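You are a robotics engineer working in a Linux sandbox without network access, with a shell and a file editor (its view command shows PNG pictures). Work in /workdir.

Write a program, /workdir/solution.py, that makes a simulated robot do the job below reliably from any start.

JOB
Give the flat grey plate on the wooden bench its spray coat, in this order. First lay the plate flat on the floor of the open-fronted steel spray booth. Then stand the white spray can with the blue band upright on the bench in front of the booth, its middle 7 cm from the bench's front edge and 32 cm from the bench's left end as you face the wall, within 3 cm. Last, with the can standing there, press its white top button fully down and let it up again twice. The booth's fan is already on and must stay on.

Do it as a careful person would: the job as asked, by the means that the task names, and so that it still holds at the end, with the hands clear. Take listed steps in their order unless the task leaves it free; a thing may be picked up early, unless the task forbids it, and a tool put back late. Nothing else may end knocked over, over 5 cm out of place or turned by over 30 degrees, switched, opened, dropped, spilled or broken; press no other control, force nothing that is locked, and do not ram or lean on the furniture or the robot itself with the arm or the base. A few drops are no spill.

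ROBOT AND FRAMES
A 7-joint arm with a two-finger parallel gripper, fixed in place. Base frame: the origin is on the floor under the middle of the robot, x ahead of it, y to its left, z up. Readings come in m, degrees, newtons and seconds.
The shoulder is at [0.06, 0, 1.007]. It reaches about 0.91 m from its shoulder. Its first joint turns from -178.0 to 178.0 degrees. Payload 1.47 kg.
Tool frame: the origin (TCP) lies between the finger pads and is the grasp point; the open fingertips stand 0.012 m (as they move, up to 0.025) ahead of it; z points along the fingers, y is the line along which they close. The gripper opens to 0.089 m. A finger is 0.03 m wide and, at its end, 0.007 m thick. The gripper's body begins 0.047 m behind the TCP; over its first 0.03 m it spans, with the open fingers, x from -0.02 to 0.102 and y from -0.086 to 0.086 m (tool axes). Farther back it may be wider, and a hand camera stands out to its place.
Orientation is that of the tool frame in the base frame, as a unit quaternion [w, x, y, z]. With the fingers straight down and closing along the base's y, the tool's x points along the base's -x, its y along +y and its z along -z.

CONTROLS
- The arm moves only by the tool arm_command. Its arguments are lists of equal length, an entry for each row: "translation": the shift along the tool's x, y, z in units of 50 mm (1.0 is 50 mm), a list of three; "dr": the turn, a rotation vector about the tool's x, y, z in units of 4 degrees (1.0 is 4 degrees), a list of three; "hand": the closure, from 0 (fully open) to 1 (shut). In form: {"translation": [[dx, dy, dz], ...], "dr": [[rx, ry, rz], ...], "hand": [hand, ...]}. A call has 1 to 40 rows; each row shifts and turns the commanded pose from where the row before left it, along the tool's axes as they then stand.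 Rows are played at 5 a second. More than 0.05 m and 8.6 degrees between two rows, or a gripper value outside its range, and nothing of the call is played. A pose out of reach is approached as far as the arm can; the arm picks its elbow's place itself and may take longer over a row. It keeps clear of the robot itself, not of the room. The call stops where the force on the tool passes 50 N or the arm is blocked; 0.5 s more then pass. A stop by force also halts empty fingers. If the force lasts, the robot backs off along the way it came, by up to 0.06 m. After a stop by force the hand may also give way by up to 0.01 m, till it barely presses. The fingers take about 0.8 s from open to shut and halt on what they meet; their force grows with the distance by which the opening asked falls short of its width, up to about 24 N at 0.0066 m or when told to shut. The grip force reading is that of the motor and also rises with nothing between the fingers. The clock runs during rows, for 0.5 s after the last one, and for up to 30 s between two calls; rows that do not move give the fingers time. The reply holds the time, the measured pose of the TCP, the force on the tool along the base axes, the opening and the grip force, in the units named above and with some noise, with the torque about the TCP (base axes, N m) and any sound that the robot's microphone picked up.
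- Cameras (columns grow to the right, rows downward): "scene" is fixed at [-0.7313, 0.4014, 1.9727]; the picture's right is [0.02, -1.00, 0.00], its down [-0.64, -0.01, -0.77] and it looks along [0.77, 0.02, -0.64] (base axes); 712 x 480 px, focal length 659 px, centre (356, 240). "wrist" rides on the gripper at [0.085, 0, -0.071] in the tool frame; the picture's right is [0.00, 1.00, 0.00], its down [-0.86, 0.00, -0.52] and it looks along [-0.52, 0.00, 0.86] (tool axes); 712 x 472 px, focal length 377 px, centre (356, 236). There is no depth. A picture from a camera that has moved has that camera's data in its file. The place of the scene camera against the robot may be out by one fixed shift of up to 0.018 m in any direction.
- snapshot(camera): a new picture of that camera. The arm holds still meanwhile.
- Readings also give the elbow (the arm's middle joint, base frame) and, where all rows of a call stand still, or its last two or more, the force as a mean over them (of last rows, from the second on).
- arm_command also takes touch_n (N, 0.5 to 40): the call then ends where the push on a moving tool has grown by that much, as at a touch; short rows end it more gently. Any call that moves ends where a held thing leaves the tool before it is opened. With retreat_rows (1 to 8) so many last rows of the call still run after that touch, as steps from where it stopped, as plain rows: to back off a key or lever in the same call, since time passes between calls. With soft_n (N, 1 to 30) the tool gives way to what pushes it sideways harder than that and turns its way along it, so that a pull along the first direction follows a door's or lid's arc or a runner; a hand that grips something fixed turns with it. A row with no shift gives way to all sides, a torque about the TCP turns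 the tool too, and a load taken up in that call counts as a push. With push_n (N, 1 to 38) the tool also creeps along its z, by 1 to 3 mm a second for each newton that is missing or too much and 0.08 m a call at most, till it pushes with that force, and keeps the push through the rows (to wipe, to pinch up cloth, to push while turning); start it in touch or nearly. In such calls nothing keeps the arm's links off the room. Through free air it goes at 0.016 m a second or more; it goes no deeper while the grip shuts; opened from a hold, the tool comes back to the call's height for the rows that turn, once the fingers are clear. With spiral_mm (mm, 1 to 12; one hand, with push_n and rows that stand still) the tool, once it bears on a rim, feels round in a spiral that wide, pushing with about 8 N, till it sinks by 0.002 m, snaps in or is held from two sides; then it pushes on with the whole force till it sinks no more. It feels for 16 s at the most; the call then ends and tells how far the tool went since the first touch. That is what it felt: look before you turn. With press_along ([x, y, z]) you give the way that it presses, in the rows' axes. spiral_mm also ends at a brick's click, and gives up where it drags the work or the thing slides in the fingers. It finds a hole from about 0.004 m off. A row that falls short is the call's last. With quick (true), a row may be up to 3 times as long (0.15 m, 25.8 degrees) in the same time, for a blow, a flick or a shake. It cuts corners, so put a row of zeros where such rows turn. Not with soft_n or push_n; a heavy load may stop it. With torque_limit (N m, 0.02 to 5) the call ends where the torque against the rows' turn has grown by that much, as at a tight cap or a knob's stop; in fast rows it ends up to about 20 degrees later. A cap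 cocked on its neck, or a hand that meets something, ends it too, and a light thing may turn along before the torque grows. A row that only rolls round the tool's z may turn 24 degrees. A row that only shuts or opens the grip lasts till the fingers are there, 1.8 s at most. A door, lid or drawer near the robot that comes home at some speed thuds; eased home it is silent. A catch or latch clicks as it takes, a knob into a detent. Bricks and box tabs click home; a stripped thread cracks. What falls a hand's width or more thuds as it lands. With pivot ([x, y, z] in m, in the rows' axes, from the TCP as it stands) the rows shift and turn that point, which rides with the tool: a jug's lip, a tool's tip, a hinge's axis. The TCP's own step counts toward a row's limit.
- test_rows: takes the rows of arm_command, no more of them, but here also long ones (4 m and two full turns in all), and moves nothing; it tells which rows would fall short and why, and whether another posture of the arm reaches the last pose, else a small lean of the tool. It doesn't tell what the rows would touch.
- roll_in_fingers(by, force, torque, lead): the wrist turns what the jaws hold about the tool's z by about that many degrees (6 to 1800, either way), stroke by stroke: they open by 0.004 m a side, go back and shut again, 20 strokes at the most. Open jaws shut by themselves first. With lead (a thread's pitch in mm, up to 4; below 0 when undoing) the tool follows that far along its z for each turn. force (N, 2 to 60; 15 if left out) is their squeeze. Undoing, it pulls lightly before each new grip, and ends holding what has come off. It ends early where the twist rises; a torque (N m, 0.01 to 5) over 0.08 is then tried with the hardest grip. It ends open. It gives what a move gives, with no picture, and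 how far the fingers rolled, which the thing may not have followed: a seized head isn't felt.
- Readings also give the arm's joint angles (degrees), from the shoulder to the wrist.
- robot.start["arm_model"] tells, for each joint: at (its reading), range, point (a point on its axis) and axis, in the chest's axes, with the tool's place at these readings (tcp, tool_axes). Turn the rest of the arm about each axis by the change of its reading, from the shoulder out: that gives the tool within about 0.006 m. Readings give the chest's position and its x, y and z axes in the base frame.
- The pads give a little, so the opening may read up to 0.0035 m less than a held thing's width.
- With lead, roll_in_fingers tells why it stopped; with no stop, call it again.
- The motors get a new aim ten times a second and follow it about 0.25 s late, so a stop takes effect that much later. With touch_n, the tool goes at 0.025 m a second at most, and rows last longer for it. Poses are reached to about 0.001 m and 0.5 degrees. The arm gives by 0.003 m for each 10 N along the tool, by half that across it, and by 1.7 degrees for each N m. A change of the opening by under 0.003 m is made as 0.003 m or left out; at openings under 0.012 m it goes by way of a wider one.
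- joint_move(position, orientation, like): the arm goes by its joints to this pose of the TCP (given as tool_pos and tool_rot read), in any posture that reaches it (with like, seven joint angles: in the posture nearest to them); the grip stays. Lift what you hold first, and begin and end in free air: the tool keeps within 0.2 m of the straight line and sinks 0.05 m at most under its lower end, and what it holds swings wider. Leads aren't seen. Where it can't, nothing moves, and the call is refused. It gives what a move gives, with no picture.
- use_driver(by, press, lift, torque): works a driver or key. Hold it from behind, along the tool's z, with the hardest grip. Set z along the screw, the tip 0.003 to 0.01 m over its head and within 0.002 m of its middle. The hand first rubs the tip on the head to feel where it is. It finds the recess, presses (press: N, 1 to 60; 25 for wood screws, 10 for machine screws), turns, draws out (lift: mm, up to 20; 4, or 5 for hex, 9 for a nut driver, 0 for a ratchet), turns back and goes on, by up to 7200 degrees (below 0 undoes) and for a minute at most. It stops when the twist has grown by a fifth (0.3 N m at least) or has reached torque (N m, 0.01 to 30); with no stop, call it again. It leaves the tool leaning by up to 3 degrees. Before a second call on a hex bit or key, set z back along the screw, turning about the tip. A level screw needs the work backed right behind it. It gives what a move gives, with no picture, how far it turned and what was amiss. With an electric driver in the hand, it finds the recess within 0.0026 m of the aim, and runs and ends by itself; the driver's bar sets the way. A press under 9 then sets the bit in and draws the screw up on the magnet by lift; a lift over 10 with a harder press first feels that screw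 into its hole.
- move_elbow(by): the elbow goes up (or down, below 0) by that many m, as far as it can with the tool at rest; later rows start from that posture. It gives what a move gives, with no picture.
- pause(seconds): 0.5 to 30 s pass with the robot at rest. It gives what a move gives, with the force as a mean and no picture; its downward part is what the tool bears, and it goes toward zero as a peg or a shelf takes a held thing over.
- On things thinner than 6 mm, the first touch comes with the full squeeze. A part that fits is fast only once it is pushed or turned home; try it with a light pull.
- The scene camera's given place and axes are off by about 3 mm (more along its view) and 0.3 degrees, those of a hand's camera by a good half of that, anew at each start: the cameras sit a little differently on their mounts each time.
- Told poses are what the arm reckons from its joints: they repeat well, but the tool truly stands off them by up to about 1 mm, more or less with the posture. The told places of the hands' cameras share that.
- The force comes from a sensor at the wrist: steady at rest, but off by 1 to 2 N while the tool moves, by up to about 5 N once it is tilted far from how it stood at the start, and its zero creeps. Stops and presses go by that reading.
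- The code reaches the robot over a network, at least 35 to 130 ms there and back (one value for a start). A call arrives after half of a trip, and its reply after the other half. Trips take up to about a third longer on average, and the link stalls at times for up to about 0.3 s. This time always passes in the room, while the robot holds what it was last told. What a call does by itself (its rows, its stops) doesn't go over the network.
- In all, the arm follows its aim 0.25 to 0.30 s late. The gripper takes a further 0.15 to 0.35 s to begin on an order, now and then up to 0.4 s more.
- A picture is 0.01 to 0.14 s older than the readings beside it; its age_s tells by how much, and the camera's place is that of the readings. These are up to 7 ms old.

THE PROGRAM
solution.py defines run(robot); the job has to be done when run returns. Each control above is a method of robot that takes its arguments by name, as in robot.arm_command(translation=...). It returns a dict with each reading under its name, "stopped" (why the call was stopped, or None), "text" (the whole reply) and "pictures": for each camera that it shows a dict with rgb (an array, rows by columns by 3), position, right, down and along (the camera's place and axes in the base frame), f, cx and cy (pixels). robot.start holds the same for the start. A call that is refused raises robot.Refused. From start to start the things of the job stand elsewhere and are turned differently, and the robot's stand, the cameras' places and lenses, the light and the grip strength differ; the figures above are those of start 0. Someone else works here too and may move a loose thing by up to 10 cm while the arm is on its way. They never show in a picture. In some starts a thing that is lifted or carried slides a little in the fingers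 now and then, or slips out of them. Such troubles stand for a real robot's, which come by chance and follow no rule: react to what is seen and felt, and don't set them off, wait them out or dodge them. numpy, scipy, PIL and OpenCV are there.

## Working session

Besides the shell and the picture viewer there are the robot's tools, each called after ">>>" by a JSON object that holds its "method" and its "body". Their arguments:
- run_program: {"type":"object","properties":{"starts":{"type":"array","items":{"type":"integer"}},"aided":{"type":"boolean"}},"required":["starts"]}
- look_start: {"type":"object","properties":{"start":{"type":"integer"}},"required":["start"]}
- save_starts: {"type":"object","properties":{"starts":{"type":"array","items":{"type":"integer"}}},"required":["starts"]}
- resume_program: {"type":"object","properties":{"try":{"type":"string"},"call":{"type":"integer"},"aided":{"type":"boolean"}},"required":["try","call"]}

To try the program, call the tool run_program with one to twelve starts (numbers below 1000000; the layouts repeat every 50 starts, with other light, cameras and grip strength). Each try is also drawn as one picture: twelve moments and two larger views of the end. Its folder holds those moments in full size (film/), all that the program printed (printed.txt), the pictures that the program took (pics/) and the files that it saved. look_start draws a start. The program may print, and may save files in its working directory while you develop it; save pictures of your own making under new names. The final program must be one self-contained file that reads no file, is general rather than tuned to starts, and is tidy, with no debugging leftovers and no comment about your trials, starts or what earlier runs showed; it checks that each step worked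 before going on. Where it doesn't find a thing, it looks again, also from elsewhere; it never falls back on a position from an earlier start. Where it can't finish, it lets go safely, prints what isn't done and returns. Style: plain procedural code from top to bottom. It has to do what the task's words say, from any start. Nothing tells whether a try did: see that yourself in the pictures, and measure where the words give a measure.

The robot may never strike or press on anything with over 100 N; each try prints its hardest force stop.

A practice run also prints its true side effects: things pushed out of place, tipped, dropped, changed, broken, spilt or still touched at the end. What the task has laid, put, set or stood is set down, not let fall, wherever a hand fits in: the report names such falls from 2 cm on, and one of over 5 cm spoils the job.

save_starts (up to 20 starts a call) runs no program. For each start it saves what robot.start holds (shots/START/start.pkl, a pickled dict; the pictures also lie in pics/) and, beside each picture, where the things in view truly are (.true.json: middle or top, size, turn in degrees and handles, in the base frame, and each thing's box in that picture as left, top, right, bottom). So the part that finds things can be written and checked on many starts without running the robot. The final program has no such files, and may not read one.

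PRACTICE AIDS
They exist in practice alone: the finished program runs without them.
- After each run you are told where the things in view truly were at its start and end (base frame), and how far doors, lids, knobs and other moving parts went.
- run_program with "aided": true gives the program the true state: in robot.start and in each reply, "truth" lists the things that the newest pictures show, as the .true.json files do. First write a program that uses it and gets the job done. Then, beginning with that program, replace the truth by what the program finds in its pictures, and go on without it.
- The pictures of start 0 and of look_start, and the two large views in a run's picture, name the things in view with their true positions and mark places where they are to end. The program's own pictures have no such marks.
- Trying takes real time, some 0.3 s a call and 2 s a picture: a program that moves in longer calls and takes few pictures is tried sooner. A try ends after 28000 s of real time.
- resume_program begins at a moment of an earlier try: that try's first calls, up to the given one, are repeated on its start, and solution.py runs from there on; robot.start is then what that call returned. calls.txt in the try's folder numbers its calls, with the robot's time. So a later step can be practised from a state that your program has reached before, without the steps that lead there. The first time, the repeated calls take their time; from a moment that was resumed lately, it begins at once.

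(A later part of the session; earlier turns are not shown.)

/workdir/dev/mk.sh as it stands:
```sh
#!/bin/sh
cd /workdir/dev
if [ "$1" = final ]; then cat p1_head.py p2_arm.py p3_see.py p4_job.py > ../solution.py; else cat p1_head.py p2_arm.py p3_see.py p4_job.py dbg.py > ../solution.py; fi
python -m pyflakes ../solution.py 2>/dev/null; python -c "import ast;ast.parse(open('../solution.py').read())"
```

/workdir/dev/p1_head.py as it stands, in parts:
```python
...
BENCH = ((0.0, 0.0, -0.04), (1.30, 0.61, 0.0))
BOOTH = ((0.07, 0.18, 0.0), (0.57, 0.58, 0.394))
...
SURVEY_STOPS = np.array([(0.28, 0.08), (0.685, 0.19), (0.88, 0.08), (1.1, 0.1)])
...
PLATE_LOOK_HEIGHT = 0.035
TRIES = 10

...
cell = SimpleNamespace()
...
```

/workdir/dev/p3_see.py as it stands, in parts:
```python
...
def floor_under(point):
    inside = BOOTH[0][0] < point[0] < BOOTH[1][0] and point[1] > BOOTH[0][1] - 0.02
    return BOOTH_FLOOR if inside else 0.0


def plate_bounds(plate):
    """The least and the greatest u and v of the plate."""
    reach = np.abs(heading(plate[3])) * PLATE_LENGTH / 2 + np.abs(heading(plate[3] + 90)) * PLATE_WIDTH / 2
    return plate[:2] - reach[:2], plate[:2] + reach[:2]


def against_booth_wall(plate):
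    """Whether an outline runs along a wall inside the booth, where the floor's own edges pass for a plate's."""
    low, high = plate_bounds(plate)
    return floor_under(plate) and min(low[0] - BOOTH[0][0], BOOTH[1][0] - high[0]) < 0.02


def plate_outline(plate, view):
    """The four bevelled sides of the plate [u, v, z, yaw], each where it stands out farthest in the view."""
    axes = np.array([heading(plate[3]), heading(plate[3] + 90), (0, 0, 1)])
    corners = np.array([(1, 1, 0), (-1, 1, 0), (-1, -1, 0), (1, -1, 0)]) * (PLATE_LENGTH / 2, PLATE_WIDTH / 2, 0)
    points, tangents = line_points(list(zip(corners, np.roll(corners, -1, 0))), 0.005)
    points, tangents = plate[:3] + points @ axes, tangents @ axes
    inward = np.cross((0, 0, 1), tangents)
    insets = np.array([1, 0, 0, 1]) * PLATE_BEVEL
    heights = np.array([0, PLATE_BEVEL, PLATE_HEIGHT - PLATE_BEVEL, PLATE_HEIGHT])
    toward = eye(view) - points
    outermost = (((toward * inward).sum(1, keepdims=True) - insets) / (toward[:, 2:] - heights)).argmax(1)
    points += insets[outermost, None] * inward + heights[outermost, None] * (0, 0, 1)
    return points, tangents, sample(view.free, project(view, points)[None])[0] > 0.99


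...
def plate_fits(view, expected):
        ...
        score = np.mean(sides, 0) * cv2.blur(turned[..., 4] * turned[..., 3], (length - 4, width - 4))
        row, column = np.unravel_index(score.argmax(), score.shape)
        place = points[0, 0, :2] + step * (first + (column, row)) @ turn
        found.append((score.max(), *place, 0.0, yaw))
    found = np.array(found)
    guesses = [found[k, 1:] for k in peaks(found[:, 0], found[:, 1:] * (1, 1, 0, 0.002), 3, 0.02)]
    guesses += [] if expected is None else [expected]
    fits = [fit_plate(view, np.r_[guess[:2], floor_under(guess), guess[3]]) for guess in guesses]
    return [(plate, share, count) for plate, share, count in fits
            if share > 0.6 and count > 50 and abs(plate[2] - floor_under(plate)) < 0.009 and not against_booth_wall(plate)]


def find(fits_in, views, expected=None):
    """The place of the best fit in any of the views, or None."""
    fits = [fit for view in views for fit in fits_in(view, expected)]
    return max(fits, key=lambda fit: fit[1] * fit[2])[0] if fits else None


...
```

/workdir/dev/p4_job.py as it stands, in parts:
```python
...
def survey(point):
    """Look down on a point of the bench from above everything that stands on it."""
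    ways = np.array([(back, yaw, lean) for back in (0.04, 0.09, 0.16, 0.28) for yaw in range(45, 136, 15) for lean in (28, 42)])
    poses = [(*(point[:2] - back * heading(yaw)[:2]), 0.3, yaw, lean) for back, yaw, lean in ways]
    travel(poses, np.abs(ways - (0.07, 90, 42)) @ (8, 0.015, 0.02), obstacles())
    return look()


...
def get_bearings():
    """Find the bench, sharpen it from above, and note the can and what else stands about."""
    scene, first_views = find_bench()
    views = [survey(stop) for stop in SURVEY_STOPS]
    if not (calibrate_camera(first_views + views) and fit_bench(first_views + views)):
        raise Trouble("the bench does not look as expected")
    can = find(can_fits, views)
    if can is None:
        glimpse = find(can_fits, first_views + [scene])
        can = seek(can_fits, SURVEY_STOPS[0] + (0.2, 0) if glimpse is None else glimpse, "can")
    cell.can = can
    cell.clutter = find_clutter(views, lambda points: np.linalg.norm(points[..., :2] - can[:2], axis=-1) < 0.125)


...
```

```bash
cd /workdir; grep -v "^#[0-9]* joint" runs/010_start21/log.txt | cut -c1-230 | grep -v "plan_route\|pause" | sed -n 20,175p
```

```text
#29 arm_c move_can>reach_can>slide_to>play t33.9 [ 0.701   0.2429  0.146  79.0367 48.1492] J[  2 -12  16 135  56  16 -62] F[2.1, 0.1, -0.7] M[0.05, 0.09, 0.13] g0.0887/0.1 c0.027   
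   reach_can (0.6s) -> True
#31 arm_c park_can>move_can>carry_can>set_hand t37.9 [ 0.7009  0.2428  0.1462 78.8334 48.2022] J[  2 -13  17 135  55  16 -62] F[2.6, -0.8, -0.6] M[-0.01, 0.06, 0.1] g0.0635/27.8 c0.027   
#32 arm_c move_can>carry_can>lift>play t39.2 [ 0.7014  0.2433  0.1552 78.8614 48.0876] J[  1 -13  17 134  53  18 -59] F[1.6, 0.7, -4.6] M[0.0, 0.07, 0.06] g0.0635/26.9 c0.027   
   lift (0.0s) -> True
   carry (0.0s) -> False
#38 arm_c move_can>carry_can>lift>play t46.1 [ 0.6911  0.2201  0.1654 90.1016 47.9487] J[  7 -17   5 135  54  30 -72] F[1.9, 0.1, -4.6] M[0.05, 0.11, 0.15] g0.0635/26.6 c0.035   
   lift (0.0s) -> True
   carry (0.0s) -> False
#45 PIC 8 wrist park_can>move_can>set_down>look | prime [0.665 0.225 0.004] yaw 4 tilt 0 | blue  [0.673 0.202 0.101] yaw -63 tilt 1 btn -0.0
#46 arm_c park_can>move_can>set_down>set_down>play t53.5 [  0.6748   0.1893   0.1681 105.3113  47.898 ] J[ 18 -20 -11 134  49  44 -83] F[2.7, 0.2, -1.9] M[0.06, 0.19, 0.22] g0.0644/26.8 c0.043 STOP stopped in row 3: the force on t
#47 arm_c park_can>move_can>set_down>set_down>set_hand t55.7 [  0.6749   0.1893   0.1681 105.2206  47.9212] J[ 18 -20 -11 134  49  44 -83] F[2.3, 0.1, -1.0] M[0.12, 0.14, 0.22] g0.0887/0.1 c0.043   
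#48 arm_c park_can>move_can>play t58.7 [  0.7058   0.077    0.272  105.2206  47.9212] J[ 10 -33 -19 127  36  67 -76] F[2.2, 0.7, -1.0] M[0.08, 0.12, 0.19] g0.0887/0.0 c0.121   
#49 PIC 9 wrist park_can>move_can>seek>look | prime [0.665 0.225 0.004] yaw 4 tilt 0 | blue  [0.674 0.203 0.1  ] yaw -62 tilt 0 btn -0.0
   can_fits (0.2s) -> ['[0.6738 0.203  0.0079] 0.89 143', '[0.6738 0.203  0.0079] 0.87 143']
#51 PIC 10 wrist park_can>move_can>reach_can>look | prime [0.665 0.225 0.004] yaw 4 tilt 0 | blue  [0.674 0.203 0.1  ] yaw -62 tilt 0 btn -0.0
   can_fits (0.1s) -> ['[0.6741 0.2023 0.0084] 0.86 103', '[0.6741 0.2024 0.0082] 0.89 103']
#52 arm_c move_can>reach_can>slide_to>play t62.5 [  0.6891   0.1597   0.2034 109.6783  35.3038] J[ 37 -22 -29 123  21  57 -65] F[1.6, 0.3, -1.0] M[0.07, 0.13, 0.12] g0.0887/0.0 c0.054   
#53 PIC 11 wrist park_can>move_can>reach_can>look | prime [0.665 0.225 0.004] yaw 4 tilt 0 | blue  [0.674 0.203 0.1  ] yaw -62 tilt 0 btn -0.0
   can_fits (0.2s) -> ['[0.674  0.2028 0.0064] 0.84 108', '[0.674  0.2029 0.0065] 0.86 108']
#54 arm_c move_can>reach_can>slide_to>play t64.7 [  0.6762   0.1979   0.1467 109.6242  34.9936] J[ 41 -16 -29 128  27  47 -68] F[1.5, 0.3, -0.9] M[0.06, 0.12, 0.11] g0.0887/0.1 c0.035   
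   reach_can (0.6s) -> True
#56 arm_c park_can>move_can>carry_can>set_hand t67.9 [  0.6764   0.1978   0.1469 109.6242  34.9936] J[ 41 -16 -29 128  27  47 -68] F[1.7, 0.3, -0.7] M[0.06, 0.12, 0.11] g0.0653/26.9 c0.035   
#57 arm_c move_can>carry_can>lift>play t69.2 [  0.6762   0.1978   0.1571 109.6317  34.8379] J[ 40 -16 -29 126  26  48 -67] F[1.6, -0.1, -4.7] M[0.1, 0.13, 0.12] g0.0653/27.6 c0.036   
   lift (0.0s) -> True
   carry (0.0s) -> False
#68 arm_c move_can>carry_can>lift>play t82.2 [  0.611    0.1061   0.1673 131.7008  34.815 ] J[ 47 -35 -35 134  14  64 -76] F[1.3, 0.3, -4.3] M[0.02, 0.13, 0.11] g0.0647/26.9 c0.032   
   lift (0.0s) -> True
   carry (0.0s) -> False
#76 PIC 12 wrist park_can>move_can>set_down>look | prime [0.665 0.225 0.004] yaw 4 tilt 0 | blue  [0.545 0.097 0.093] yaw -29 tilt 1 btn -0.0
#77 arm_c park_can>move_can>set_down>set_down>play t90.7 [  0.5449   0.0926   0.1698 136.4433  34.7431] J[ 63 -50 -38 141   1  63 -60] F[1.9, -0.4, -2.5] M[0.07, 0.13, 0.13] g0.0635/26.1 c0.038 STOP stopped in row 3: the force on 
#78 arm_c park_can>move_can>set_down>set_down>set_hand t93.0 [  0.5452   0.0931   0.1698 136.5099  34.5701] J[ 63 -50 -38 140   1  63 -60] F[1.3, -0.2, -0.8] M[0.13, 0.13, 0.11] g0.0884/0.1 c0.037   
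#79 arm_c park_can>move_can>play t95.6 [  0.5985   0.0429   0.2749 136.9553  34.8983] J[ 62 -51 -38 121   0  84 -60] F[1.3, 0.3, -0.9] M[0.08, 0.13, 0.11] g0.0884/0.1 c0.093   
#80 PIC 13 wrist park_can>move_can>seek>look | prime [0.665 0.225 0.004] yaw 4 tilt 0 | blue  [0.544 0.096 0.092] yaw -29 tilt 0 btn -0.0
   can_fits (0.2s) -> ['[0.5431 0.096  0.0014] 0.81 108', '[0.5431 0.0959 0.0015] 0.78 108']
#82 PIC 14 wrist park_can>move_can>reach_can>look | prime [0.665 0.225 0.004] yaw 4 tilt 0 | blue  [0.544 0.096 0.092] yaw -29 tilt 0 btn -0.0
   can_fits (0.1s) -> ['[0.5433 0.0959 0.0008] 0.83 103', '[0.5433 0.0959 0.0008] 0.83 103']
#83 arm_c move_can>reach_can>slide_to>play t99.5 [  0.5762   0.0653   0.1978 136.9313  34.8198] J[ 28 -39 -19 135  22  76 -83] F[1.5, 0.0, -1.1] M[0.12, 0.16, 0.13] g0.0884/0.0 c0.071   
#84 PIC 15 wrist park_can>move_can>reach_can>look | prime [0.665 0.225 0.004] yaw 4 tilt 0 | blue  [0.544 0.096 0.092] yaw -29 tilt 0 btn -0.0
   can_fits (0.1s) -> ['[ 0.5431  0.0962 -0.0016] 0.84 108', '[ 0.5432  0.0962 -0.0016] 0.85 108']
#85 arm_c move_can>reach_can>slide_to>play t101.7 [  0.5465   0.092    0.1389 136.3942  35.4084] J[ 30 -37 -16 144  26  64 -85] F[1.6, 0.0, -0.9] M[0.11, 0.18, 0.14] g0.0884/0.1 c0.039   
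   reach_can (0.6s) -> True
#87 arm_c park_can>move_can>carry_can>set_hand t104.9 [  0.5468   0.0921   0.1394 136.4966  35.5109] J[ 30 -37 -16 144  26  64 -85] F[2.3, -0.1, -0.6] M[0.13, 0.18, 0.13] g0.0635/27.0 c0.039   
#88 arm_c move_can>carry_can>lift>play t106.6 [  0.5468   0.0924   0.158  136.4966  35.5109] J[ 30 -38 -16 142  26  66 -83] F[-0.3, 0.3, 2.0] M[0.12, 0.22, 0.14] g0.0641/26.5 c0.038   
   lift (0.0s) -> True
#90 arm_c move_can>carry_can>lift>play t109.5 [  0.5468   0.0919   0.1736 136.5485  35.4077] J[ 30 -38 -16 139  25  69 -82] F[1.3, 0.0, -4.6] M[0.08, 0.13, 0.1] g0.0641/27.2 c0.039   
   lift (0.0s) -> True
   carry (0.1s) -> True
#116 PIC 16 wrist park_can>move_can>set_down>look | prime [0.665 0.225 0.004] yaw 4 tilt 0 | blue  [0.09  0.084 0.108] yaw -25 tilt 1 btn -0.0
#117 arm_c park_can>move_can>set_down>set_down>play t135.0 [  0.094    0.0821   0.1582 139.4185  35.3595] J[134 -26 -37 136 -30  32  22] F[1.1, 0.5, -3.5] M[0.09, 0.15, 0.13] g0.0641/26.7 c0.055 STOP stopped in row 11: the force o
#118 arm_c park_can>move_can>set_down>set_down>set_hand t137.2 [  0.0939   0.0822   0.1582 139.4185  35.3595] J[134 -26 -37 136 -30  32  22] F[1.4, 0.2, -0.7] M[0.07, 0.15, 0.13] g0.0884/0.2 c0.055   
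#119 arm_c park_can>move_can>play t139.7 [  0.1502   0.0329   0.2634 139.4229  35.4947] J[130 -42 -24 131 -28  55  21] F[1.7, 0.2, -1.0] M[0.09, 0.19, 0.15] g0.0884/0.1 c0.057   
#120 PIC 17 wrist park_can>move_can>seek>look | prime [0.665 0.225 0.004] yaw 4 tilt 0 | blue  [0.089 0.083 0.092] yaw -25 tilt 0 btn -0.0
   can_fits (0.2s) -> ['[ 0.089   0.0832 -0.0003] 0.88 105', '[ 0.089   0.0832 -0.0002] 0.90 105']
#123 PIC 18 wrist take_stock>survey>look | prime [0.665 0.225 0.004] yaw 4 tilt 0 | blue  [0.089 0.083 0.092] yaw -25 tilt 0 btn -0.0
#131 PIC 19 wrist take_stock>survey>look | prime [0.665 0.225 0.004] yaw 4 tilt 0 | blue  [0.089 0.083 0.092] yaw -25 tilt 0 btn -0.0
#134 PIC 20 wrist take_stock>survey>look | prime [0.665 0.225 0.004] yaw 4 tilt 0 | blue  [0.089 0.083 0.092] yaw -25 tilt 0 btn -0.0 | box o [1.09  0.12  0.052] yaw -20 tilt 0
#137 PIC 21 wrist take_stock>survey>look | prime [0.665 0.225 0.004] yaw 4 tilt 0 | blue  [0.089 0.083 0.092] yaw -25 tilt 0 btn -0.0 | box o [1.09  0.12  0.052] yaw -20 tilt 0
   can_fits (0.2s) -> ['[ 0.0881  0.0835 -0.001 ] 0.89 129', '[ 0.0881  0.0835 -0.001 ] 0.90 129']
   can_fits (0.2s) -> []
   can_fits (0.2s) -> []
   can_fits (0.2s) -> []
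   plate_fits (0.5s) -> []
   plate_fits (0.6s) -> ['[ 0.6641  0.225  -0.0037  3.7144] 0.97 86', '[  0.6639   0.2249  -0.0033 183.7195] 0.91 86', '[ 0.6641  0.225  -0.0035  3.6865] 0.95 86']
   plate_fits (0.5s) -> ['[0.6642 0.2244 0.0007 3.7585] 0.99 86', '[  0.6642   0.2244   0.0007 183.7383] 0.99 86', '[0.6645 0.2239 0.0016 3.9627] 0.83 86']
   plate_fits (0.4s) -> ['[ 1.0086 -0.0392  0.     -1.5757] 0.65 86', '[  1.0089  -0.0393  -0.0001 178.4008] 0.66 86']
   find_clutter (0.0s) -> (8, array([1.054, 0.1  , 0.   ]), array([1.12 , 0.142, 0.099]))
#147 PIC 22 wrist lay_plate>reach_plate>look | prime [0.665 0.225 0.004] yaw 4 tilt 0 | blue  [0.089 0.083 0.092] yaw -25 tilt 0 btn -0.0
   plate_fits (0.5s) -> ['[ 0.6383  0.2214 -0.0038  3.9366] 0.75 55']
#148 arm_c lay_plate>reach_plate>play t174.5 [  0.6295   0.2221   0.1457   3.6054 -19.7655] J[-5 10 24 92 12 87 59] F[0.0, -0.3, -0.4] M[0.07, 0.01, -0.02] g0.0884/0.0 c0.021   
#149 PIC 23 wrist lay_plate>reach_plate>seek>look | prime [0.665 0.225 0.004] yaw 4 tilt 0 | blue  [0.089 0.083 0.092] yaw -25 tilt 0 btn -0.0
   plate_fits (0.5s) -> ['[ 0.6384  0.2216 -0.0033  3.6427] 0.76 55']
   reach_plate (1.9s) -> None
#151 PIC 24 wrist lay_plate>reach_plate>look | prime [0.665 0.225 0.004] yaw 4 tilt 0 | blue  [0.089 0.083 0.092] yaw -25 tilt 0 btn -0.0
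   plate_fits (0.5s) -> ['[ 0.6387  0.2219 -0.0033  3.8112] 0.81 59', '[ 0.6387  0.2218 -0.0033  3.8074] 0.80 59']
#152 arm_c lay_plate>reach_plate>slide_to>play t180.2 [  0.6388   0.2216   0.0344   3.6634 -20.0022] J[ -8  15  28 105  10  71  56] F[0.1, -0.5, -0.6] M[0.1, 0.04, -0.02] g0.0884/0.1 c0.024   
#153 PIC 25 wrist lay_plate>reach_plate>look | prime [0.665 0.225 0.004] yaw 4 tilt 0 | blue  [0.089 0.083 0.092] yaw -25 tilt 0 btn -0.0
   plate_fits (0.4s) -> ['[ 0.6632  0.2241 -0.0005  3.8389] 0.88 65', '[ 0.6492  0.2232 -0.0005  3.7913] 0.70 86']
#154 arm_c lay_plate>reach_plate>play t183.6 [  0.6465   0.2241   0.017    3.6449 -20.0421] J[ -8  17  27 105   9  69  55] F[0.7, -0.3, -0.2] M[0.1, 0.07, 0.0] g0.0884/0.3 c0.017 STOP stopped in row 12: the force on the tool chang
#155 arm_c lay_plate>reach_plate>play t184.8 [  0.6464   0.2241   0.0194   3.6634 -20.0022] J[ -8  17  27 105   9  69  55] F[-0.1, -0.3, -0.7] M[0.08, 0.03, -0.02] g0.0884/0.1 c0.017   
   reach_plate (1.8s) -> (-20, 0)
#156 arm_c lay_plate>set_hand t186.9 [  0.6468   0.2239   0.0197   3.9897 -20.19  ] J[ -8  17  27 105   9  70  55] F[-0.2, -0.6, 1.1] M[0.09, -0.01, -0.02] g0.0847/23.3 c0.015   
#157 arm_c lay_plate>lift>play t188.7 [  0.6463   0.2236   0.0355   4.0084 -20.1503] J[ -8  16  27 103  10  72  55] F[0.2, 0.0, -1.4] M[0.04, 0.06, 0.0] g0.0847/23.6 c0.016   
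   lift (0.0s) -> True
   carry (0.0s) -> False
#168 PIC 26 wrist lay_plate>set_down>look | prime [0.615 0.079 0.004] yaw 4 tilt 0 | blue  [0.089 0.083 0.092] yaw -25 tilt 0 btn -0.0
#169 arm_c lay_plate>set_down>set_down>play t200.2 [  0.5962   0.074    0.0349   4.4966 -20.2263] J[  5 -13   5 136  18  71  43] F[0.0, -0.3, -0.6] M[0.07, 0.03, -0.01] g0.0757/0.0 c0.035 STOP stopped in row 1: the held thing left
#170 arm_c lay_plate>set_down>set_down>set_hand t202.2 [  0.5962   0.074    0.0348   4.4966 -20.2263] J[  5 -13   5 136  18  71  43] F[0.3, -0.3, -0.4] M[0.06, 0.07, 0.0] g0.0884/0.0 c0.035   
#171 arm_c lay_plate>play t204.2 [  0.5964   0.0741   0.0703   4.4707 -20.1596] J[  5 -15   5 132  17  77  45] F[0.2, -0.2, -0.7] M[0.06, 0.06, -0.01] g0.0884/0.1 c0.035   
#172 PIC 27 wrist lay_plate>seek>look | prime [0.615 0.079 0.004] yaw 4 tilt 0 | blue  [0.089 0.083 0.092] yaw -25 tilt 0 btn -0.0
   plate_fits (0.6s) -> ['[ 0.6134  0.0777 -0.0014  4.3189] 0.78 63', '[  0.6134   0.0777  -0.0014 184.3675] 0.81 63', '[ 0.5998  0.0766 -0.0014  4.3729] 0.64 69']
#174 PIC 28 wrist lay_plate>reach_plate>look | prime [0.615 0.079 0.004] yaw 4 tilt 0 | blue  [0.089 0.083 0.092] yaw -25 tilt 0 btn -0.0
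   plate_fits (0.5s) -> ['[ 0.6121  0.0775 -0.0038  4.3882] 0.99 86', '[  0.6152   0.0777  -0.002  184.389 ] 0.88 86', '[ 0.6154  0.0779 -0.001   4.6355] 0.87 86', '[  0.6122   0.0774  -0.0038 184.3992] 0.95 86']
#175 arm_c lay_plate>reach_plate>slide_to>play t210.3 [0.6124 0.0765 0.0302 4.2804 0.3622] J[ -1 -22  20 144   8  57  53] F[0.1, -0.1, -0.4] M[0.01, 0.01, 0.0] g0.0884/0.0 c0.033   
#176 PIC 29 wrist lay_plate>reach_plate>look | prime [0.615 0.079 0.004] yaw 4 tilt 0 | blue  [0.089 0.083 0.092] yaw -25 tilt 0 btn -0.0
   plate_fits (0.3s) -> ['[ 0.6154  0.0778 -0.001   4.3189] 0.72 86', '[  0.6154   0.0778  -0.0009 184.2451] 0.66 86', '[0.6155 0.0783 0.0001 4.3943] 0.72 86', '[ 0.6115  0.0775 -0.0014  4.3591] 0.77 86']
#177 arm_c lay_plate>reach_plate>play t213.4 [0.612  0.0782 0.0125 4.4278 0.2148] J[ -1 -21  20 146   8  54  53] F[-0.3, -0.2, 0.4] M[0.05, 0.01, 0.01] g0.0884/0.6 c0.031 STOP stopped in row 11: the force on the tool changed by as
#178 arm_c lay_plate>reach_plate>play t214.8 [0.6118 0.0779 0.0144 4.4278 0.2148] J[ -1 -21  20 145   8  54  53] F[0.0, -0.1, -0.1] M[0.02, 0.01, -0.01] g0.0884/0.0 c0.031   
   reach_plate (1.9s) -> (0, 0)
#179 arm_c lay_plate>set_hand t216.9 [0.6118 0.0779 0.0147 4.4278 0.2148] J[ -1 -21  20 145   8  54  53] F[-0.3, -0.3, 0.0] M[0.03, -0.06, 0.0] g0.0847/24.0 c0.031   
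#180 arm_c lay_plate>lift>play t218.7 [0.6117 0.0777 0.032  4.4276 0.0121] J[ -1 -22  20 143   8  58  53] F[-0.1, 0.0, -1.0] M[0.0, -0.01, 0.0] g0.0847/24.3 c0.031   
   lift (0.0s) -> True
   carry (0.0s) -> False
#184 PIC 30 wrist lay_plate>set_down>look | prime [0.596 0.072 0.004] yaw 4 tilt 0 | blue  [0.089 0.083 0.092] yaw -25 tilt 0 btn -0.0
#185 arm_c lay_plate>set_down>set_down>set_hand t224.1 [0.5931 0.0715 0.0328 3.811  0.1072] J[  4 -25  17 146   8  58  56] F[-0.6, 0.0, -0.1] M[0.0, -0.08, -0.01] g0.0884/0.0 c0.027   
#186 arm_c lay_plate>play t226.1 [0.5927 0.0715 0.0676 3.8111 0.2144] J[  4 -27  16 142   8  64  56] F[-0.3, -0.1, -0.2] M[0.01, -0.03, 0.0] g0.0884/0.1 c0.027   
#187 PIC 31 wrist lay_plate>seek>look | prime [0.596 0.072 0.004] yaw 4 tilt 0 | blue  [0.089 0.083 0.092] yaw -25 tilt 0 btn -0.0
   plate_fits (0.3s) -> ['[ 0.5956  0.0704 -0.0021  3.763 ] 0.78 86', '[  0.5958   0.0712  -0.     183.7611] 0.73 86', '[ 0.592   0.0702 -0.0028  3.8028] 0.97 86']
#192 PIC 32 wrist lay_plate>reach_plate>look | prime [0.596 0.072 0.004] yaw 4 tilt 0 | blue  [0.089 0.083 0.092] yaw -25 tilt 0 btn -0.0
   plate_fits (0.6s) -> ['[ 0.5926  0.0702 -0.003   3.666 ] 0.95 59', '[ 0.5926  0.0702 -0.003   3.6706] 0.92 59']
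#193 arm_c lay_plate>reach_plate>slide_to>play t234.7 [  0.592    0.0705   0.0337   3.3681 -19.9811] J[ 30 -15 -17 137  12  69  50] F[-0.1, -0.4, -0.4] M[0.08, 0.0, -0.01] g0.0884/0.1 c0.036   
#194 PIC 33 wrist lay_plate>reach_plate>look | prime [0.596 0.072 0.004] yaw 4 tilt 0 | blue  [0.089 0.083 0.092] yaw -25 tilt 0 btn -0.0
   plate_fits (0.5s) -> ['[ 0.5898  0.0707 -0.0003  3.731 ] 0.67 86', '[ 0.595   0.0711 -0.0002  3.6783] 0.91 86']
#195 arm_c lay_plate>reach_plate>play t238.1 [  0.5947   0.0713   0.017    4.0014 -20.0447] J[ 30 -14 -17 139  13  66  48] F[0.3, -0.2, 0.0] M[0.06, 0.06, -0.01] g0.0884/0.1 c0.035 STOP stopped in row 11: the force on the tool cha
#196 arm_c lay_plate>reach_plate>play t239.3 [  0.5945   0.071    0.0189   3.8702 -19.9718] J[ 29 -14 -17 139  13  66  48] F[0.4, -0.1, -0.4] M[0.05, 0.09, 0.0] g0.0884/0.1 c0.037   
   reach_plate (2.2s) -> (-20, 0)
#197 arm_c lay_plate>set_hand t241.3 [  0.5946   0.0709   0.0191   3.8702 -19.9718] J[ 29 -14 -17 139  13  66  48] F[-0.1, -0.5, 1.1] M[0.0, 0.14, 0.01] g0.0847/24.0 c0.037   
#198 arm_c lay_plate>lift>play t242.6 [  0.5947   0.0713   0.035    3.8633 -19.8662] J[ 29 -15 -16 137  12  69  49] F[0.4, -0.5, -0.4] M[0.09, 0.07, -0.01] g0.0757/0.1 c0.037 STOP stopped in row 5: the held thing left the tool; th
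   lift (0.0s) -> False
#199 PIC 34 wrist lay_plate>set_down>look | prime [0.596 0.071 0.004] yaw 4 tilt 0 | blue  [0.089 0.083 0.092] yaw -25 tilt 0 btn -0.0
#200 arm_c lay_plate>set_down>set_down>set_hand t244.6 [  0.5947   0.0713   0.0349   3.8633 -19.8662] J[ 29 -15 -16 137  12  69  49] F[-0.1, -0.4, -0.5] M[0.08, 0.0, -0.02] g0.0884/0.0 c0.037   
#201 arm_c lay_plate>play t246.6 [  0.5947   0.0716   0.0699   3.8633 -19.8662] J[ 29 -17 -16 133  11  75  51] F[0.4, 0.0, -0.6] M[0.04, 0.09, 0.01] g0.0884/0.2 c0.036   
#202 PIC 35 wrist lay_plate>seek>look | prime [0.596 0.071 0.004] yaw 4 tilt 0 | blue  [0.089 0.083 0.092] yaw -25 tilt 0 btn -0.0
   plate_fits (0.6s) -> ['[ 0.5904  0.0701 -0.0018  3.8926] 0.65 86', '[0.5962 0.0713 0.0003 3.7821] 0.79 86']
#204 PIC 36 wrist lay_plate>reach_plate>look | prime [0.596 0.071 0.004] yaw 4 tilt 0 | blue  [0.089 0.083 0.092] yaw -25 tilt 0 btn -0.0
   plate_fits (0.6s) -> ['[0.5958 0.0715 0.0008 3.7415] 0.78 59', '[0.5959 0.0716 0.0009 3.8057] 0.83 59']
#205 arm_c lay_plate>reach_plate>slide_to>play t252.7 [  0.5959   0.0713   0.0338   3.9005 -20.0825] J[ 35 -15 -21 137  11  69  50] F[0.2, -0.3, -0.7] M[0.07, 0.06, -0.01] g0.0884/0.0 c0.037   
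#206 PIC 37 wrist lay_plate>reach_plate>look | prime [0.596 0.071 0.004] yaw 4 tilt 0 | blue  [0.089 0.083 0.092] yaw -25 tilt 0 btn -0.0
   plate_fits (0.4s) -> ['[ 0.5893  0.0705 -0.0004  3.7888] 0.64 86', '[0.596  0.0712 0.0001 3.7745] 0.76 86']
#207 arm_c lay_plate>reach_plate>play t255.9 [  0.5958   0.0717   0.0169   3.8633 -19.8662] J[ 34 -14 -22 139  12  66  49] F[0.4, -0.5, 0.1] M[0.08, 0.07, -0.01] g0.0884/0.0 c0.035 STOP stopped in row 11: the force on the tool cha
#208 arm_c lay_plate>reach_plate>play t257.1 [  0.5959   0.0715   0.0194   3.8633 -19.8662] J[ 34 -14 -22 138  12  66  49] F[0.2, -0.4, -0.4] M[0.08, 0.05, -0.01] g0.0884/0.1 c0.037   
   reach_plate (2.1s) -> (-20, 0)
#209 arm_c lay_plate>set_hand t259.2 [  0.5958   0.0713   0.0195   3.6449 -20.0421] J[ 34 -14 -21 138  12  66  49] F[0.3, -0.4, -0.5] M[0.08, 0.02, -0.03] g0.0847/23.7 c0.037   
#210 arm_c lay_plate>lift>play t261.0 [  0.5958   0.0713   0.0358   3.6449 -20.0421] J[ 34 -15 -21 137  11  69  50] F[0.3, -0.5, -1.5] M[0.11, 0.06, -0.02] g0.0847/23.6 c0.038   
   lift (0.0s) -> True
   carry (0.1s) -> True
#239 PIC 38 wrist lay_plate>set_down>look | prime [0.329 0.355 0.017] yaw -62 tilt 0 | blue  [0.089 0.083 0.092] yaw -25 tilt 0 btn -0.0
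#240 arm_c lay_plate>set_down>set_down>play t289.3 [  0.3301   0.3555   0.0234 -62.014  -20.0766] J[ 81  18 -26 109  23  36 147] F[1.0, 0.0, -0.4] M[0.1, 0.09, 0.06] g0.0847/23.7 c0.041 STOP stopped in row 8: the force on the tool
#241 arm_c lay_plate>set_down>set_down>set_hand t291.3 [  0.33     0.3555   0.0234 -62.0698 -19.7139] J[ 81  18 -26 108  22  37 148] F[0.9, -0.3, -0.5] M[0.08, 0.1, 0.05] g0.0887/0.1 c0.042   
#242 arm_c lay_plate>play t293.2 [  0.3305   0.3552   0.0583 -61.9232 -20.0649] J[ 81  16 -27 106  20  41 150] F[0.8, -0.1, -0.8] M[0.07, 0.09, 0.04] g0.0887/0.1 c0.031   
#243 PIC 39 wrist lay_plate>seek>look | prime [0.33  0.355 0.008] yaw -62 tilt 0 | blue  [0.089 0.083 0.092] yaw -25 tilt 0 btn -0.0
   plate_fits (0.3s) -> ['[  0.328    0.3556   0.0028 118.0171] 0.95 86', '[  0.328    0.3556   0.0028 -61.9817] 0.95 86']
#251 PIC 40 wrist move_can>reach_can>look | prime [0.33  0.355 0.008] yaw -62 tilt 0 | blue  [0.089 0.083 0.092] yaw -25 tilt 0 btn -0.0
   can_fits (0.2s) -> ['[0.0889 0.083  0.0004] 0.96 103', '[0.0889 0.083  0.0005] 0.95 103']
#252 arm_c move_can>reach_can>slide_to>play t306.1 [  0.1333   0.0747   0.1966 169.5441  34.9735] J[ 91 -24  -7 130  25  48 -53] F[1.0, 0.0, -0.8] M[0.09, 0.16, 0.07] g0.0887/0.0 c0.065   
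#253 PIC 41 wrist move_can>reach_can>look | prime [0.33  0.355 0.008] yaw -62 tilt 0 | blue  [0.089 0.083 0.092] yaw -25 tilt 0 btn -0.0
   can_fits (0.2s) -> ['[ 0.0889  0.0834 -0.001 ] 0.86 108', '[ 0.089   0.0834 -0.0008] 0.85 108']
#254 arm_c move_can>reach_can>slide_to>play t308.3 [  0.0944   0.0834   0.1392 169.1911  34.7844] J[ 93 -16  -5 133  30  37 -55] F[1.0, -0.3, -0.7] M[0.12, 0.16, 0.06] g0.0887/0.0 c0.042   
   reach_can (0.9s) -> True
#256 arm_c move_can>carry_can>set_hand t311.5 [  0.0946   0.0834   0.1396 169.1607  34.8358] J[ 93 -16  -5 133  30  37 -55] F[0.2, -0.4, -0.5] M[0.1, 0.14, 0.08] g0.0641/26.2 c0.042   
#257 arm_c move_can>carry_can>lift>play t313.3 [  0.0945   0.0831   0.1569 169.2476  34.7565] J[ 93 -17  -5 131  28  40 -54] F[0.7, -0.2, -4.7] M[0.1, 0.12, 0.05] g0.0635/27.0 c0.042   
   lift (0.0s) -> True
   carry (0.0s) -> True
#271 PIC 42 wrist move_can>set_down>look | prime [0.33  0.355 0.008] yaw -62 tilt 0 | blue  [0.321 0.07  0.095] yaw -20 tilt 0 btn -0.0
#272 arm_c move_can>set_down>set_down>play t326.2 [  0.3258   0.0698   0.1535 175.2161  34.649 ] J[ 89 -44 -31 143  11  62 -71] F[0.6, 0.0, -3.4] M[0.13, 0.14, 0.04] g0.0635/27.5 c0.047 STOP stopped in row 4: the force on the tool
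#273 arm_c move_can>set_down>set_down>set_hand t328.4 [  0.3258   0.0698   0.1534 175.2161  34.649 ] J[ 89 -44 -31 143  11  62 -71] F[0.9, -0.2, -0.6] M[0.11, 0.14, 0.06] g0.0887/0.1 c0.047   
```

```bash
cd /workdir/dev; python - <<'E'
import re
s=open('p3_see.py').read()
old=s[s.index('def against_booth_wall'):s.index('def plate_outline')]
new='''def could_lie(plate):
    """Whether a plate can rest so: on the bench, and not along a booth wall, where the floor's edges pass for its own."""
    low, high = plate_bounds(plate)
    if floor_under(plate) and min(low[0] - BOOTH[0][0], BOOTH[1][0] - high[0]) < 0.02:
        return False
    return 0 < plate[0] < BENCH[1][0] and plate[1] > 0 and abs(plate[2] - floor_under(plate)) < 0.009


'''
s=s.replace(old,new)
old=s[s.index("    return [(plate, share, count) for plate, share, count in fits\n"):s.index("def find(fits_in")]
s=s.replace(old,"    return [(plate, share, count) for plate, share, count in fits if share > 0.6 and count > 50 and could_lie(plate)]\n\n\n")
open('p3_see.py','w').write(s)
s=open('p4_job.py').read()
s=s.replace('''    views = [survey(stop) for stop in SURVEY_STOPS]
    can, plate = find(can_fits, views, cell.can), find(plate_fits, views)''','''    views = [survey(stop) for stop in sorted([*SURVEY_STOPS, plate_place], key=lambda stop: stop[0])]
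    can, plate = find(can_fits, views, cell.can), find(plate_fits, views)''')
open('p4_job.py','w').write(s)
s=open('p1_head.py').read()
s=s.replace('TRIES = 10','TRIES = 15')
open('p1_head.py','w').write(s)
E
./mk.sh; cat fk.sh; grep -n "seek>survey" -B8 -A3 ../runs/010_start7/log.txt ../runs/010_start13/log.txt | cut -c1-260
```

```text
#!/bin/bash
export OMP_NUM_THREADS=1 OPENBLAS_NUM_THREADS=1; cd /workdir/dev; python -c "import lib"
python fake.py "$@" $(seq 0 14) > /tmp/f1 2>&1 & sleep 3; python fake.py "$@" $(seq 15 29) > /tmp/f2 2>&1; wait; cat /tmp/f1 /tmp/f2
../runs/010_start7/log.txt-203-   carry (0.1s) -> True
../runs/010_start7/log.txt-204-#160 PIC 17 wrist lay_plate>set_down>look | prime [0.329 0.356 0.017] yaw -44 tilt 0 | blue  [0.088 0.086 0.092] yaw -72 tilt 0 btn -0.0
../runs/010_start7/log.txt-205-#161 arm_c lay_plate>set_down>set_down>play t185.0 [  0.3046   0.3791   0.0221 -44.1803  -9.9852] J[ 83  48 -39  64  36  69 134] F[0.0, -0.4, 0.6] M[0.06, 0.03, 0.02] g0.0852/20.0 c0.054 STOP stopped in row 8: the force on the to
../runs/010_start7/log.txt-206-#162 arm_c lay_plate>set_down>set_down>set_hand t187.3 [  0.3046   0.3792   0.022  -44.1803  -9.9852] J[ 83  48 -39  64  36  69 134] F[-0.1, -0.2, 0.4] M[0.01, -0.01, 0.01] g0.0887/0.2 c0.054   
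../runs/010_start7/log.txt-207-#163 arm_c lay_plate>play t189.4 [  0.3046   0.3793   0.0565 -44.1803  -9.9852] J[ 81  47 -39  59  35  74 136] F[-0.1, -0.1, 0.1] M[0.01, -0.03, 0.01] g0.0887/0.0 c0.031   
../runs/010_start7/log.txt-208-#164 PIC 18 wrist lay_plate>seek>look | prime [0.329 0.355 0.008] yaw -44 tilt 0 | blue  [0.088 0.086 0.092] yaw -72 tilt 0 btn -0.0
../runs/010_start7/log.txt-209-   plate_fits (0.3s) -> []
../runs/010_start7/log.txt-210-   plan_route (0.4s) -> (34, array([ 0.3046,  0.0993,  0.3   , 90.    , 42.    ]))
../runs/010_start7/log.txt:211:#165 joint seek>survey>travel>hop>move_joints t191.2 [  0.3062   0.3617   0.0557 -42.6527  -9.4089] J[ 85  43 -40  66  34  71 133] F[-0.2, -0.2, 0.3] M[0.01, -0.04, 0.01] g0.0887/0.0 c0.028   
../runs/010_start7/log.txt:212:#166 joint seek>survey>travel>hop>move_joints t192.2 [  0.3071   0.345    0.0546 -41.4103  -8.845 ] J[ 87  40 -40  72  32  70 132] F[-0.3, -0.2, 0.3] M[0.02, -0.04, 0.01] g0.0887/0.1 c0.028   
../runs/010_start7/log.txt:213:#167 joint seek>survey>travel>hop>move_joints t193.2 [  0.3085   0.3273   0.0534 -39.5651  -7.9472] J[ 90  37 -41  77  30  68 130] F[0.0, -0.1, 0.4] M[0.0, 0.0, 0.01] g0.0887/0.1 c0.030   
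../runs/010_start7/log.txt:214:#168 joint seek>survey>travel>hop>move_joints t194.6 [ 0.3076  0.2681  0.0529 -0.7019 11.9901] J[ 93  32 -33  79   6  76 107] F[-0.6, 0.1, 0.3] M[0.01, -0.07, 0.02] g0.0887/0.1 c0.037   
../runs/010_start7/log.txt:215:#169 joint seek>survey>travel>hop>move_joints t196.1 [ 0.3046  0.2436  0.084  49.4272 31.1064] J[125  18 -55 107 -17  51  78] F[-0.8, -1.3, -0.1] M[0.16, -0.1, 0.11] g0.0887/0.0 c0.046   
../runs/010_start7/log.txt:216:#170 joint seek>survey>travel>hop>move_joints t197.7 [ 0.3006  0.1773  0.1688 74.7217 34.646 ] J[100 -11 -20 121 -39  52  70] F[-0.9, -1.4, -0.1] M[0.16, -0.1, 0.07] g0.0887/0.1 c0.067   
../runs/010_start7/log.txt:217:#171 joint seek>survey>travel>hop>move_joints t199.0 [ 0.3066  0.0988  0.2375 90.7719 42.2087] J[ 87 -32  -3 134 -36  49  54] F[-0.1, -1.5, 0.0] M[0.13, -0.01, 0.11] g0.0887/0.1 c0.039   
../runs/010_start7/log.txt:218:#172 joint seek>survey>travel>hop>move_joints t199.9 [ 0.3061  0.0986  0.2585 90.7625 41.9736] J[ 91 -32  -6 130 -37  53  54] F[-0.3, -1.6, -0.3] M[0.16, -0.06, 0.11] g0.0887/0.0 c0.030   
../runs/010_start7/log.txt:219:#173 joint seek>survey>travel>hop>move_joints t200.9 [ 0.3055  0.0988  0.2789 90.1935 41.9776] J[ 93 -32  -7 126 -36  56  54] F[-0.4, -1.3, 0.0] M[0.1, -0.04, 0.08] g0.0887/0.1 c0.028   
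../runs/010_start7/log.txt:220:#174 joint seek>survey>travel>hop>move_joints t201.8 [ 0.3047  0.0993  0.3003 90.1935 41.9776] J[ 97 -31  -8 122 -37  60  53] F[-0.2, -1.5, -0.4] M[0.15, -0.06, 0.1] g0.0887/0.0 c0.027   
../runs/010_start7/log.txt:221:#175 PIC 19 wrist lay_plate>seek>survey>look | prime [0.329 0.355 0.008] yaw -44 tilt 0 | blue  [0.088 0.086 0.092] yaw -72 tilt 0 btn -0.0
../runs/010_start7/log.txt-222-   plate_fits (0.6s) -> ['[  0.3298   0.3589  -0.0022 135.8609] 0.97 86', '[  0.3298   0.3588  -0.0021 135.8747] 0.98 86']
../runs/010_start7/log.txt-223-   plan_route (0.3s) -> (14, array([  0.1665,   0.0694,   0.2452, 168.6885,  35.    ]))
../runs/010_start7/log.txt-224-#176 joint reach_can>travel>hop>move_joints t203.7 [ 0.2942  0.0969  0.2958 95.9348 41.4216] J[ 99 -32 -10 123 -35  57  48] F[0.1, -1.5, -0.2] M[0.14, 0.01, 0.13] g0.0887/0.0 c0.028   
--
../runs/010_start13/log.txt-30-   can_fits (0.2s) -> []
../runs/010_start13/log.txt-31-   can_fits (0.1s) -> []
../runs/010_start13/log.txt-32-   can_fits (0.2s) -> []
../runs/010_start13/log.txt-33-   can_fits (0.2s) -> []
../runs/010_start13/log.txt-34-   can_fits (0.2s) -> ['[0.7797 0.1203 0.004 ] 0.76 161']
../runs/010_start13/log.txt-35-#22 PIC 6 wrist get_bearings>seek>look | prime [0.772 0.158 0.004] yaw 59 tilt 0 | blue  [0.77  0.113 0.1  ] yaw -31 tilt 0 btn -0.0 | box o [1.113 0.12  0.052] yaw -20 tilt 0
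../runs/010_start13/log.txt-36-   can_fits (0.2s) -> []
../runs/010_start13/log.txt-37-   plan_route (0.2s) -> (16, array([ 0.7797,  0.0303,  0.3   , 90.    , 42.    ]))
../runs/010_start13/log.txt:38:#23 joint seek>survey>travel>hop>move_joints t23.8 [ 0.958   0.0152  0.2995 89.6377 42.0607] J[-29 -13  -1 104  40  79 -80] F[0.3, 0.5, -0.1] M[-0.07, -0.01, -0.08] g0.0888/0.1 c0.132   
../runs/010_start13/log.txt:39:#24 joint seek>survey>travel>hop>move_joints t25.1 [ 0.8189  0.0269  0.2995 90.0289 41.9934] J[  0 -39 -12 126  28  69 -61] F[0.7, 0.4, 0.1] M[-0.09, 0.07, -0.04] g0.0888/0.0 c0.095   
../runs/010_start13/log.txt:40:#25 joint seek>survey>travel>hop>move_joints t26.2 [ 0.7795  0.0303  0.2996 90.0289 41.9934] J[ 10 -47 -14 131  20  66 -50] F[0.0, 0.2, 0.1] M[-0.06, -0.01, -0.08] g0.0888/0.2 c0.130   
../runs/010_start13/log.txt:41:#26 PIC 7 wrist get_bearings>seek>survey>look | prime [0.772 0.158 0.004] yaw 59 tilt 0 | blue  [0.77  0.113 0.1  ] yaw -31 tilt 0 btn -0.0 | box o [1.113 0.12  0.052] yaw -20 tilt 0
../runs/010_start13/log.txt-42-   can_fits (0.2s) -> ['[0.7696 0.1124 0.008 ] 0.83 144']
../runs/010_start13/log.txt-43-   find_clutter (0.0s) -> (8, array([1.078, 0.1  , 0.   ]), array([1.144, 0.142, 0.099]))
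../runs/010_start13/log.txt-44-   plan_route (0.3s) -> (3, array([ 0.7692,  0.0337,  0.2524, 89.6741, 35.    ]))
```

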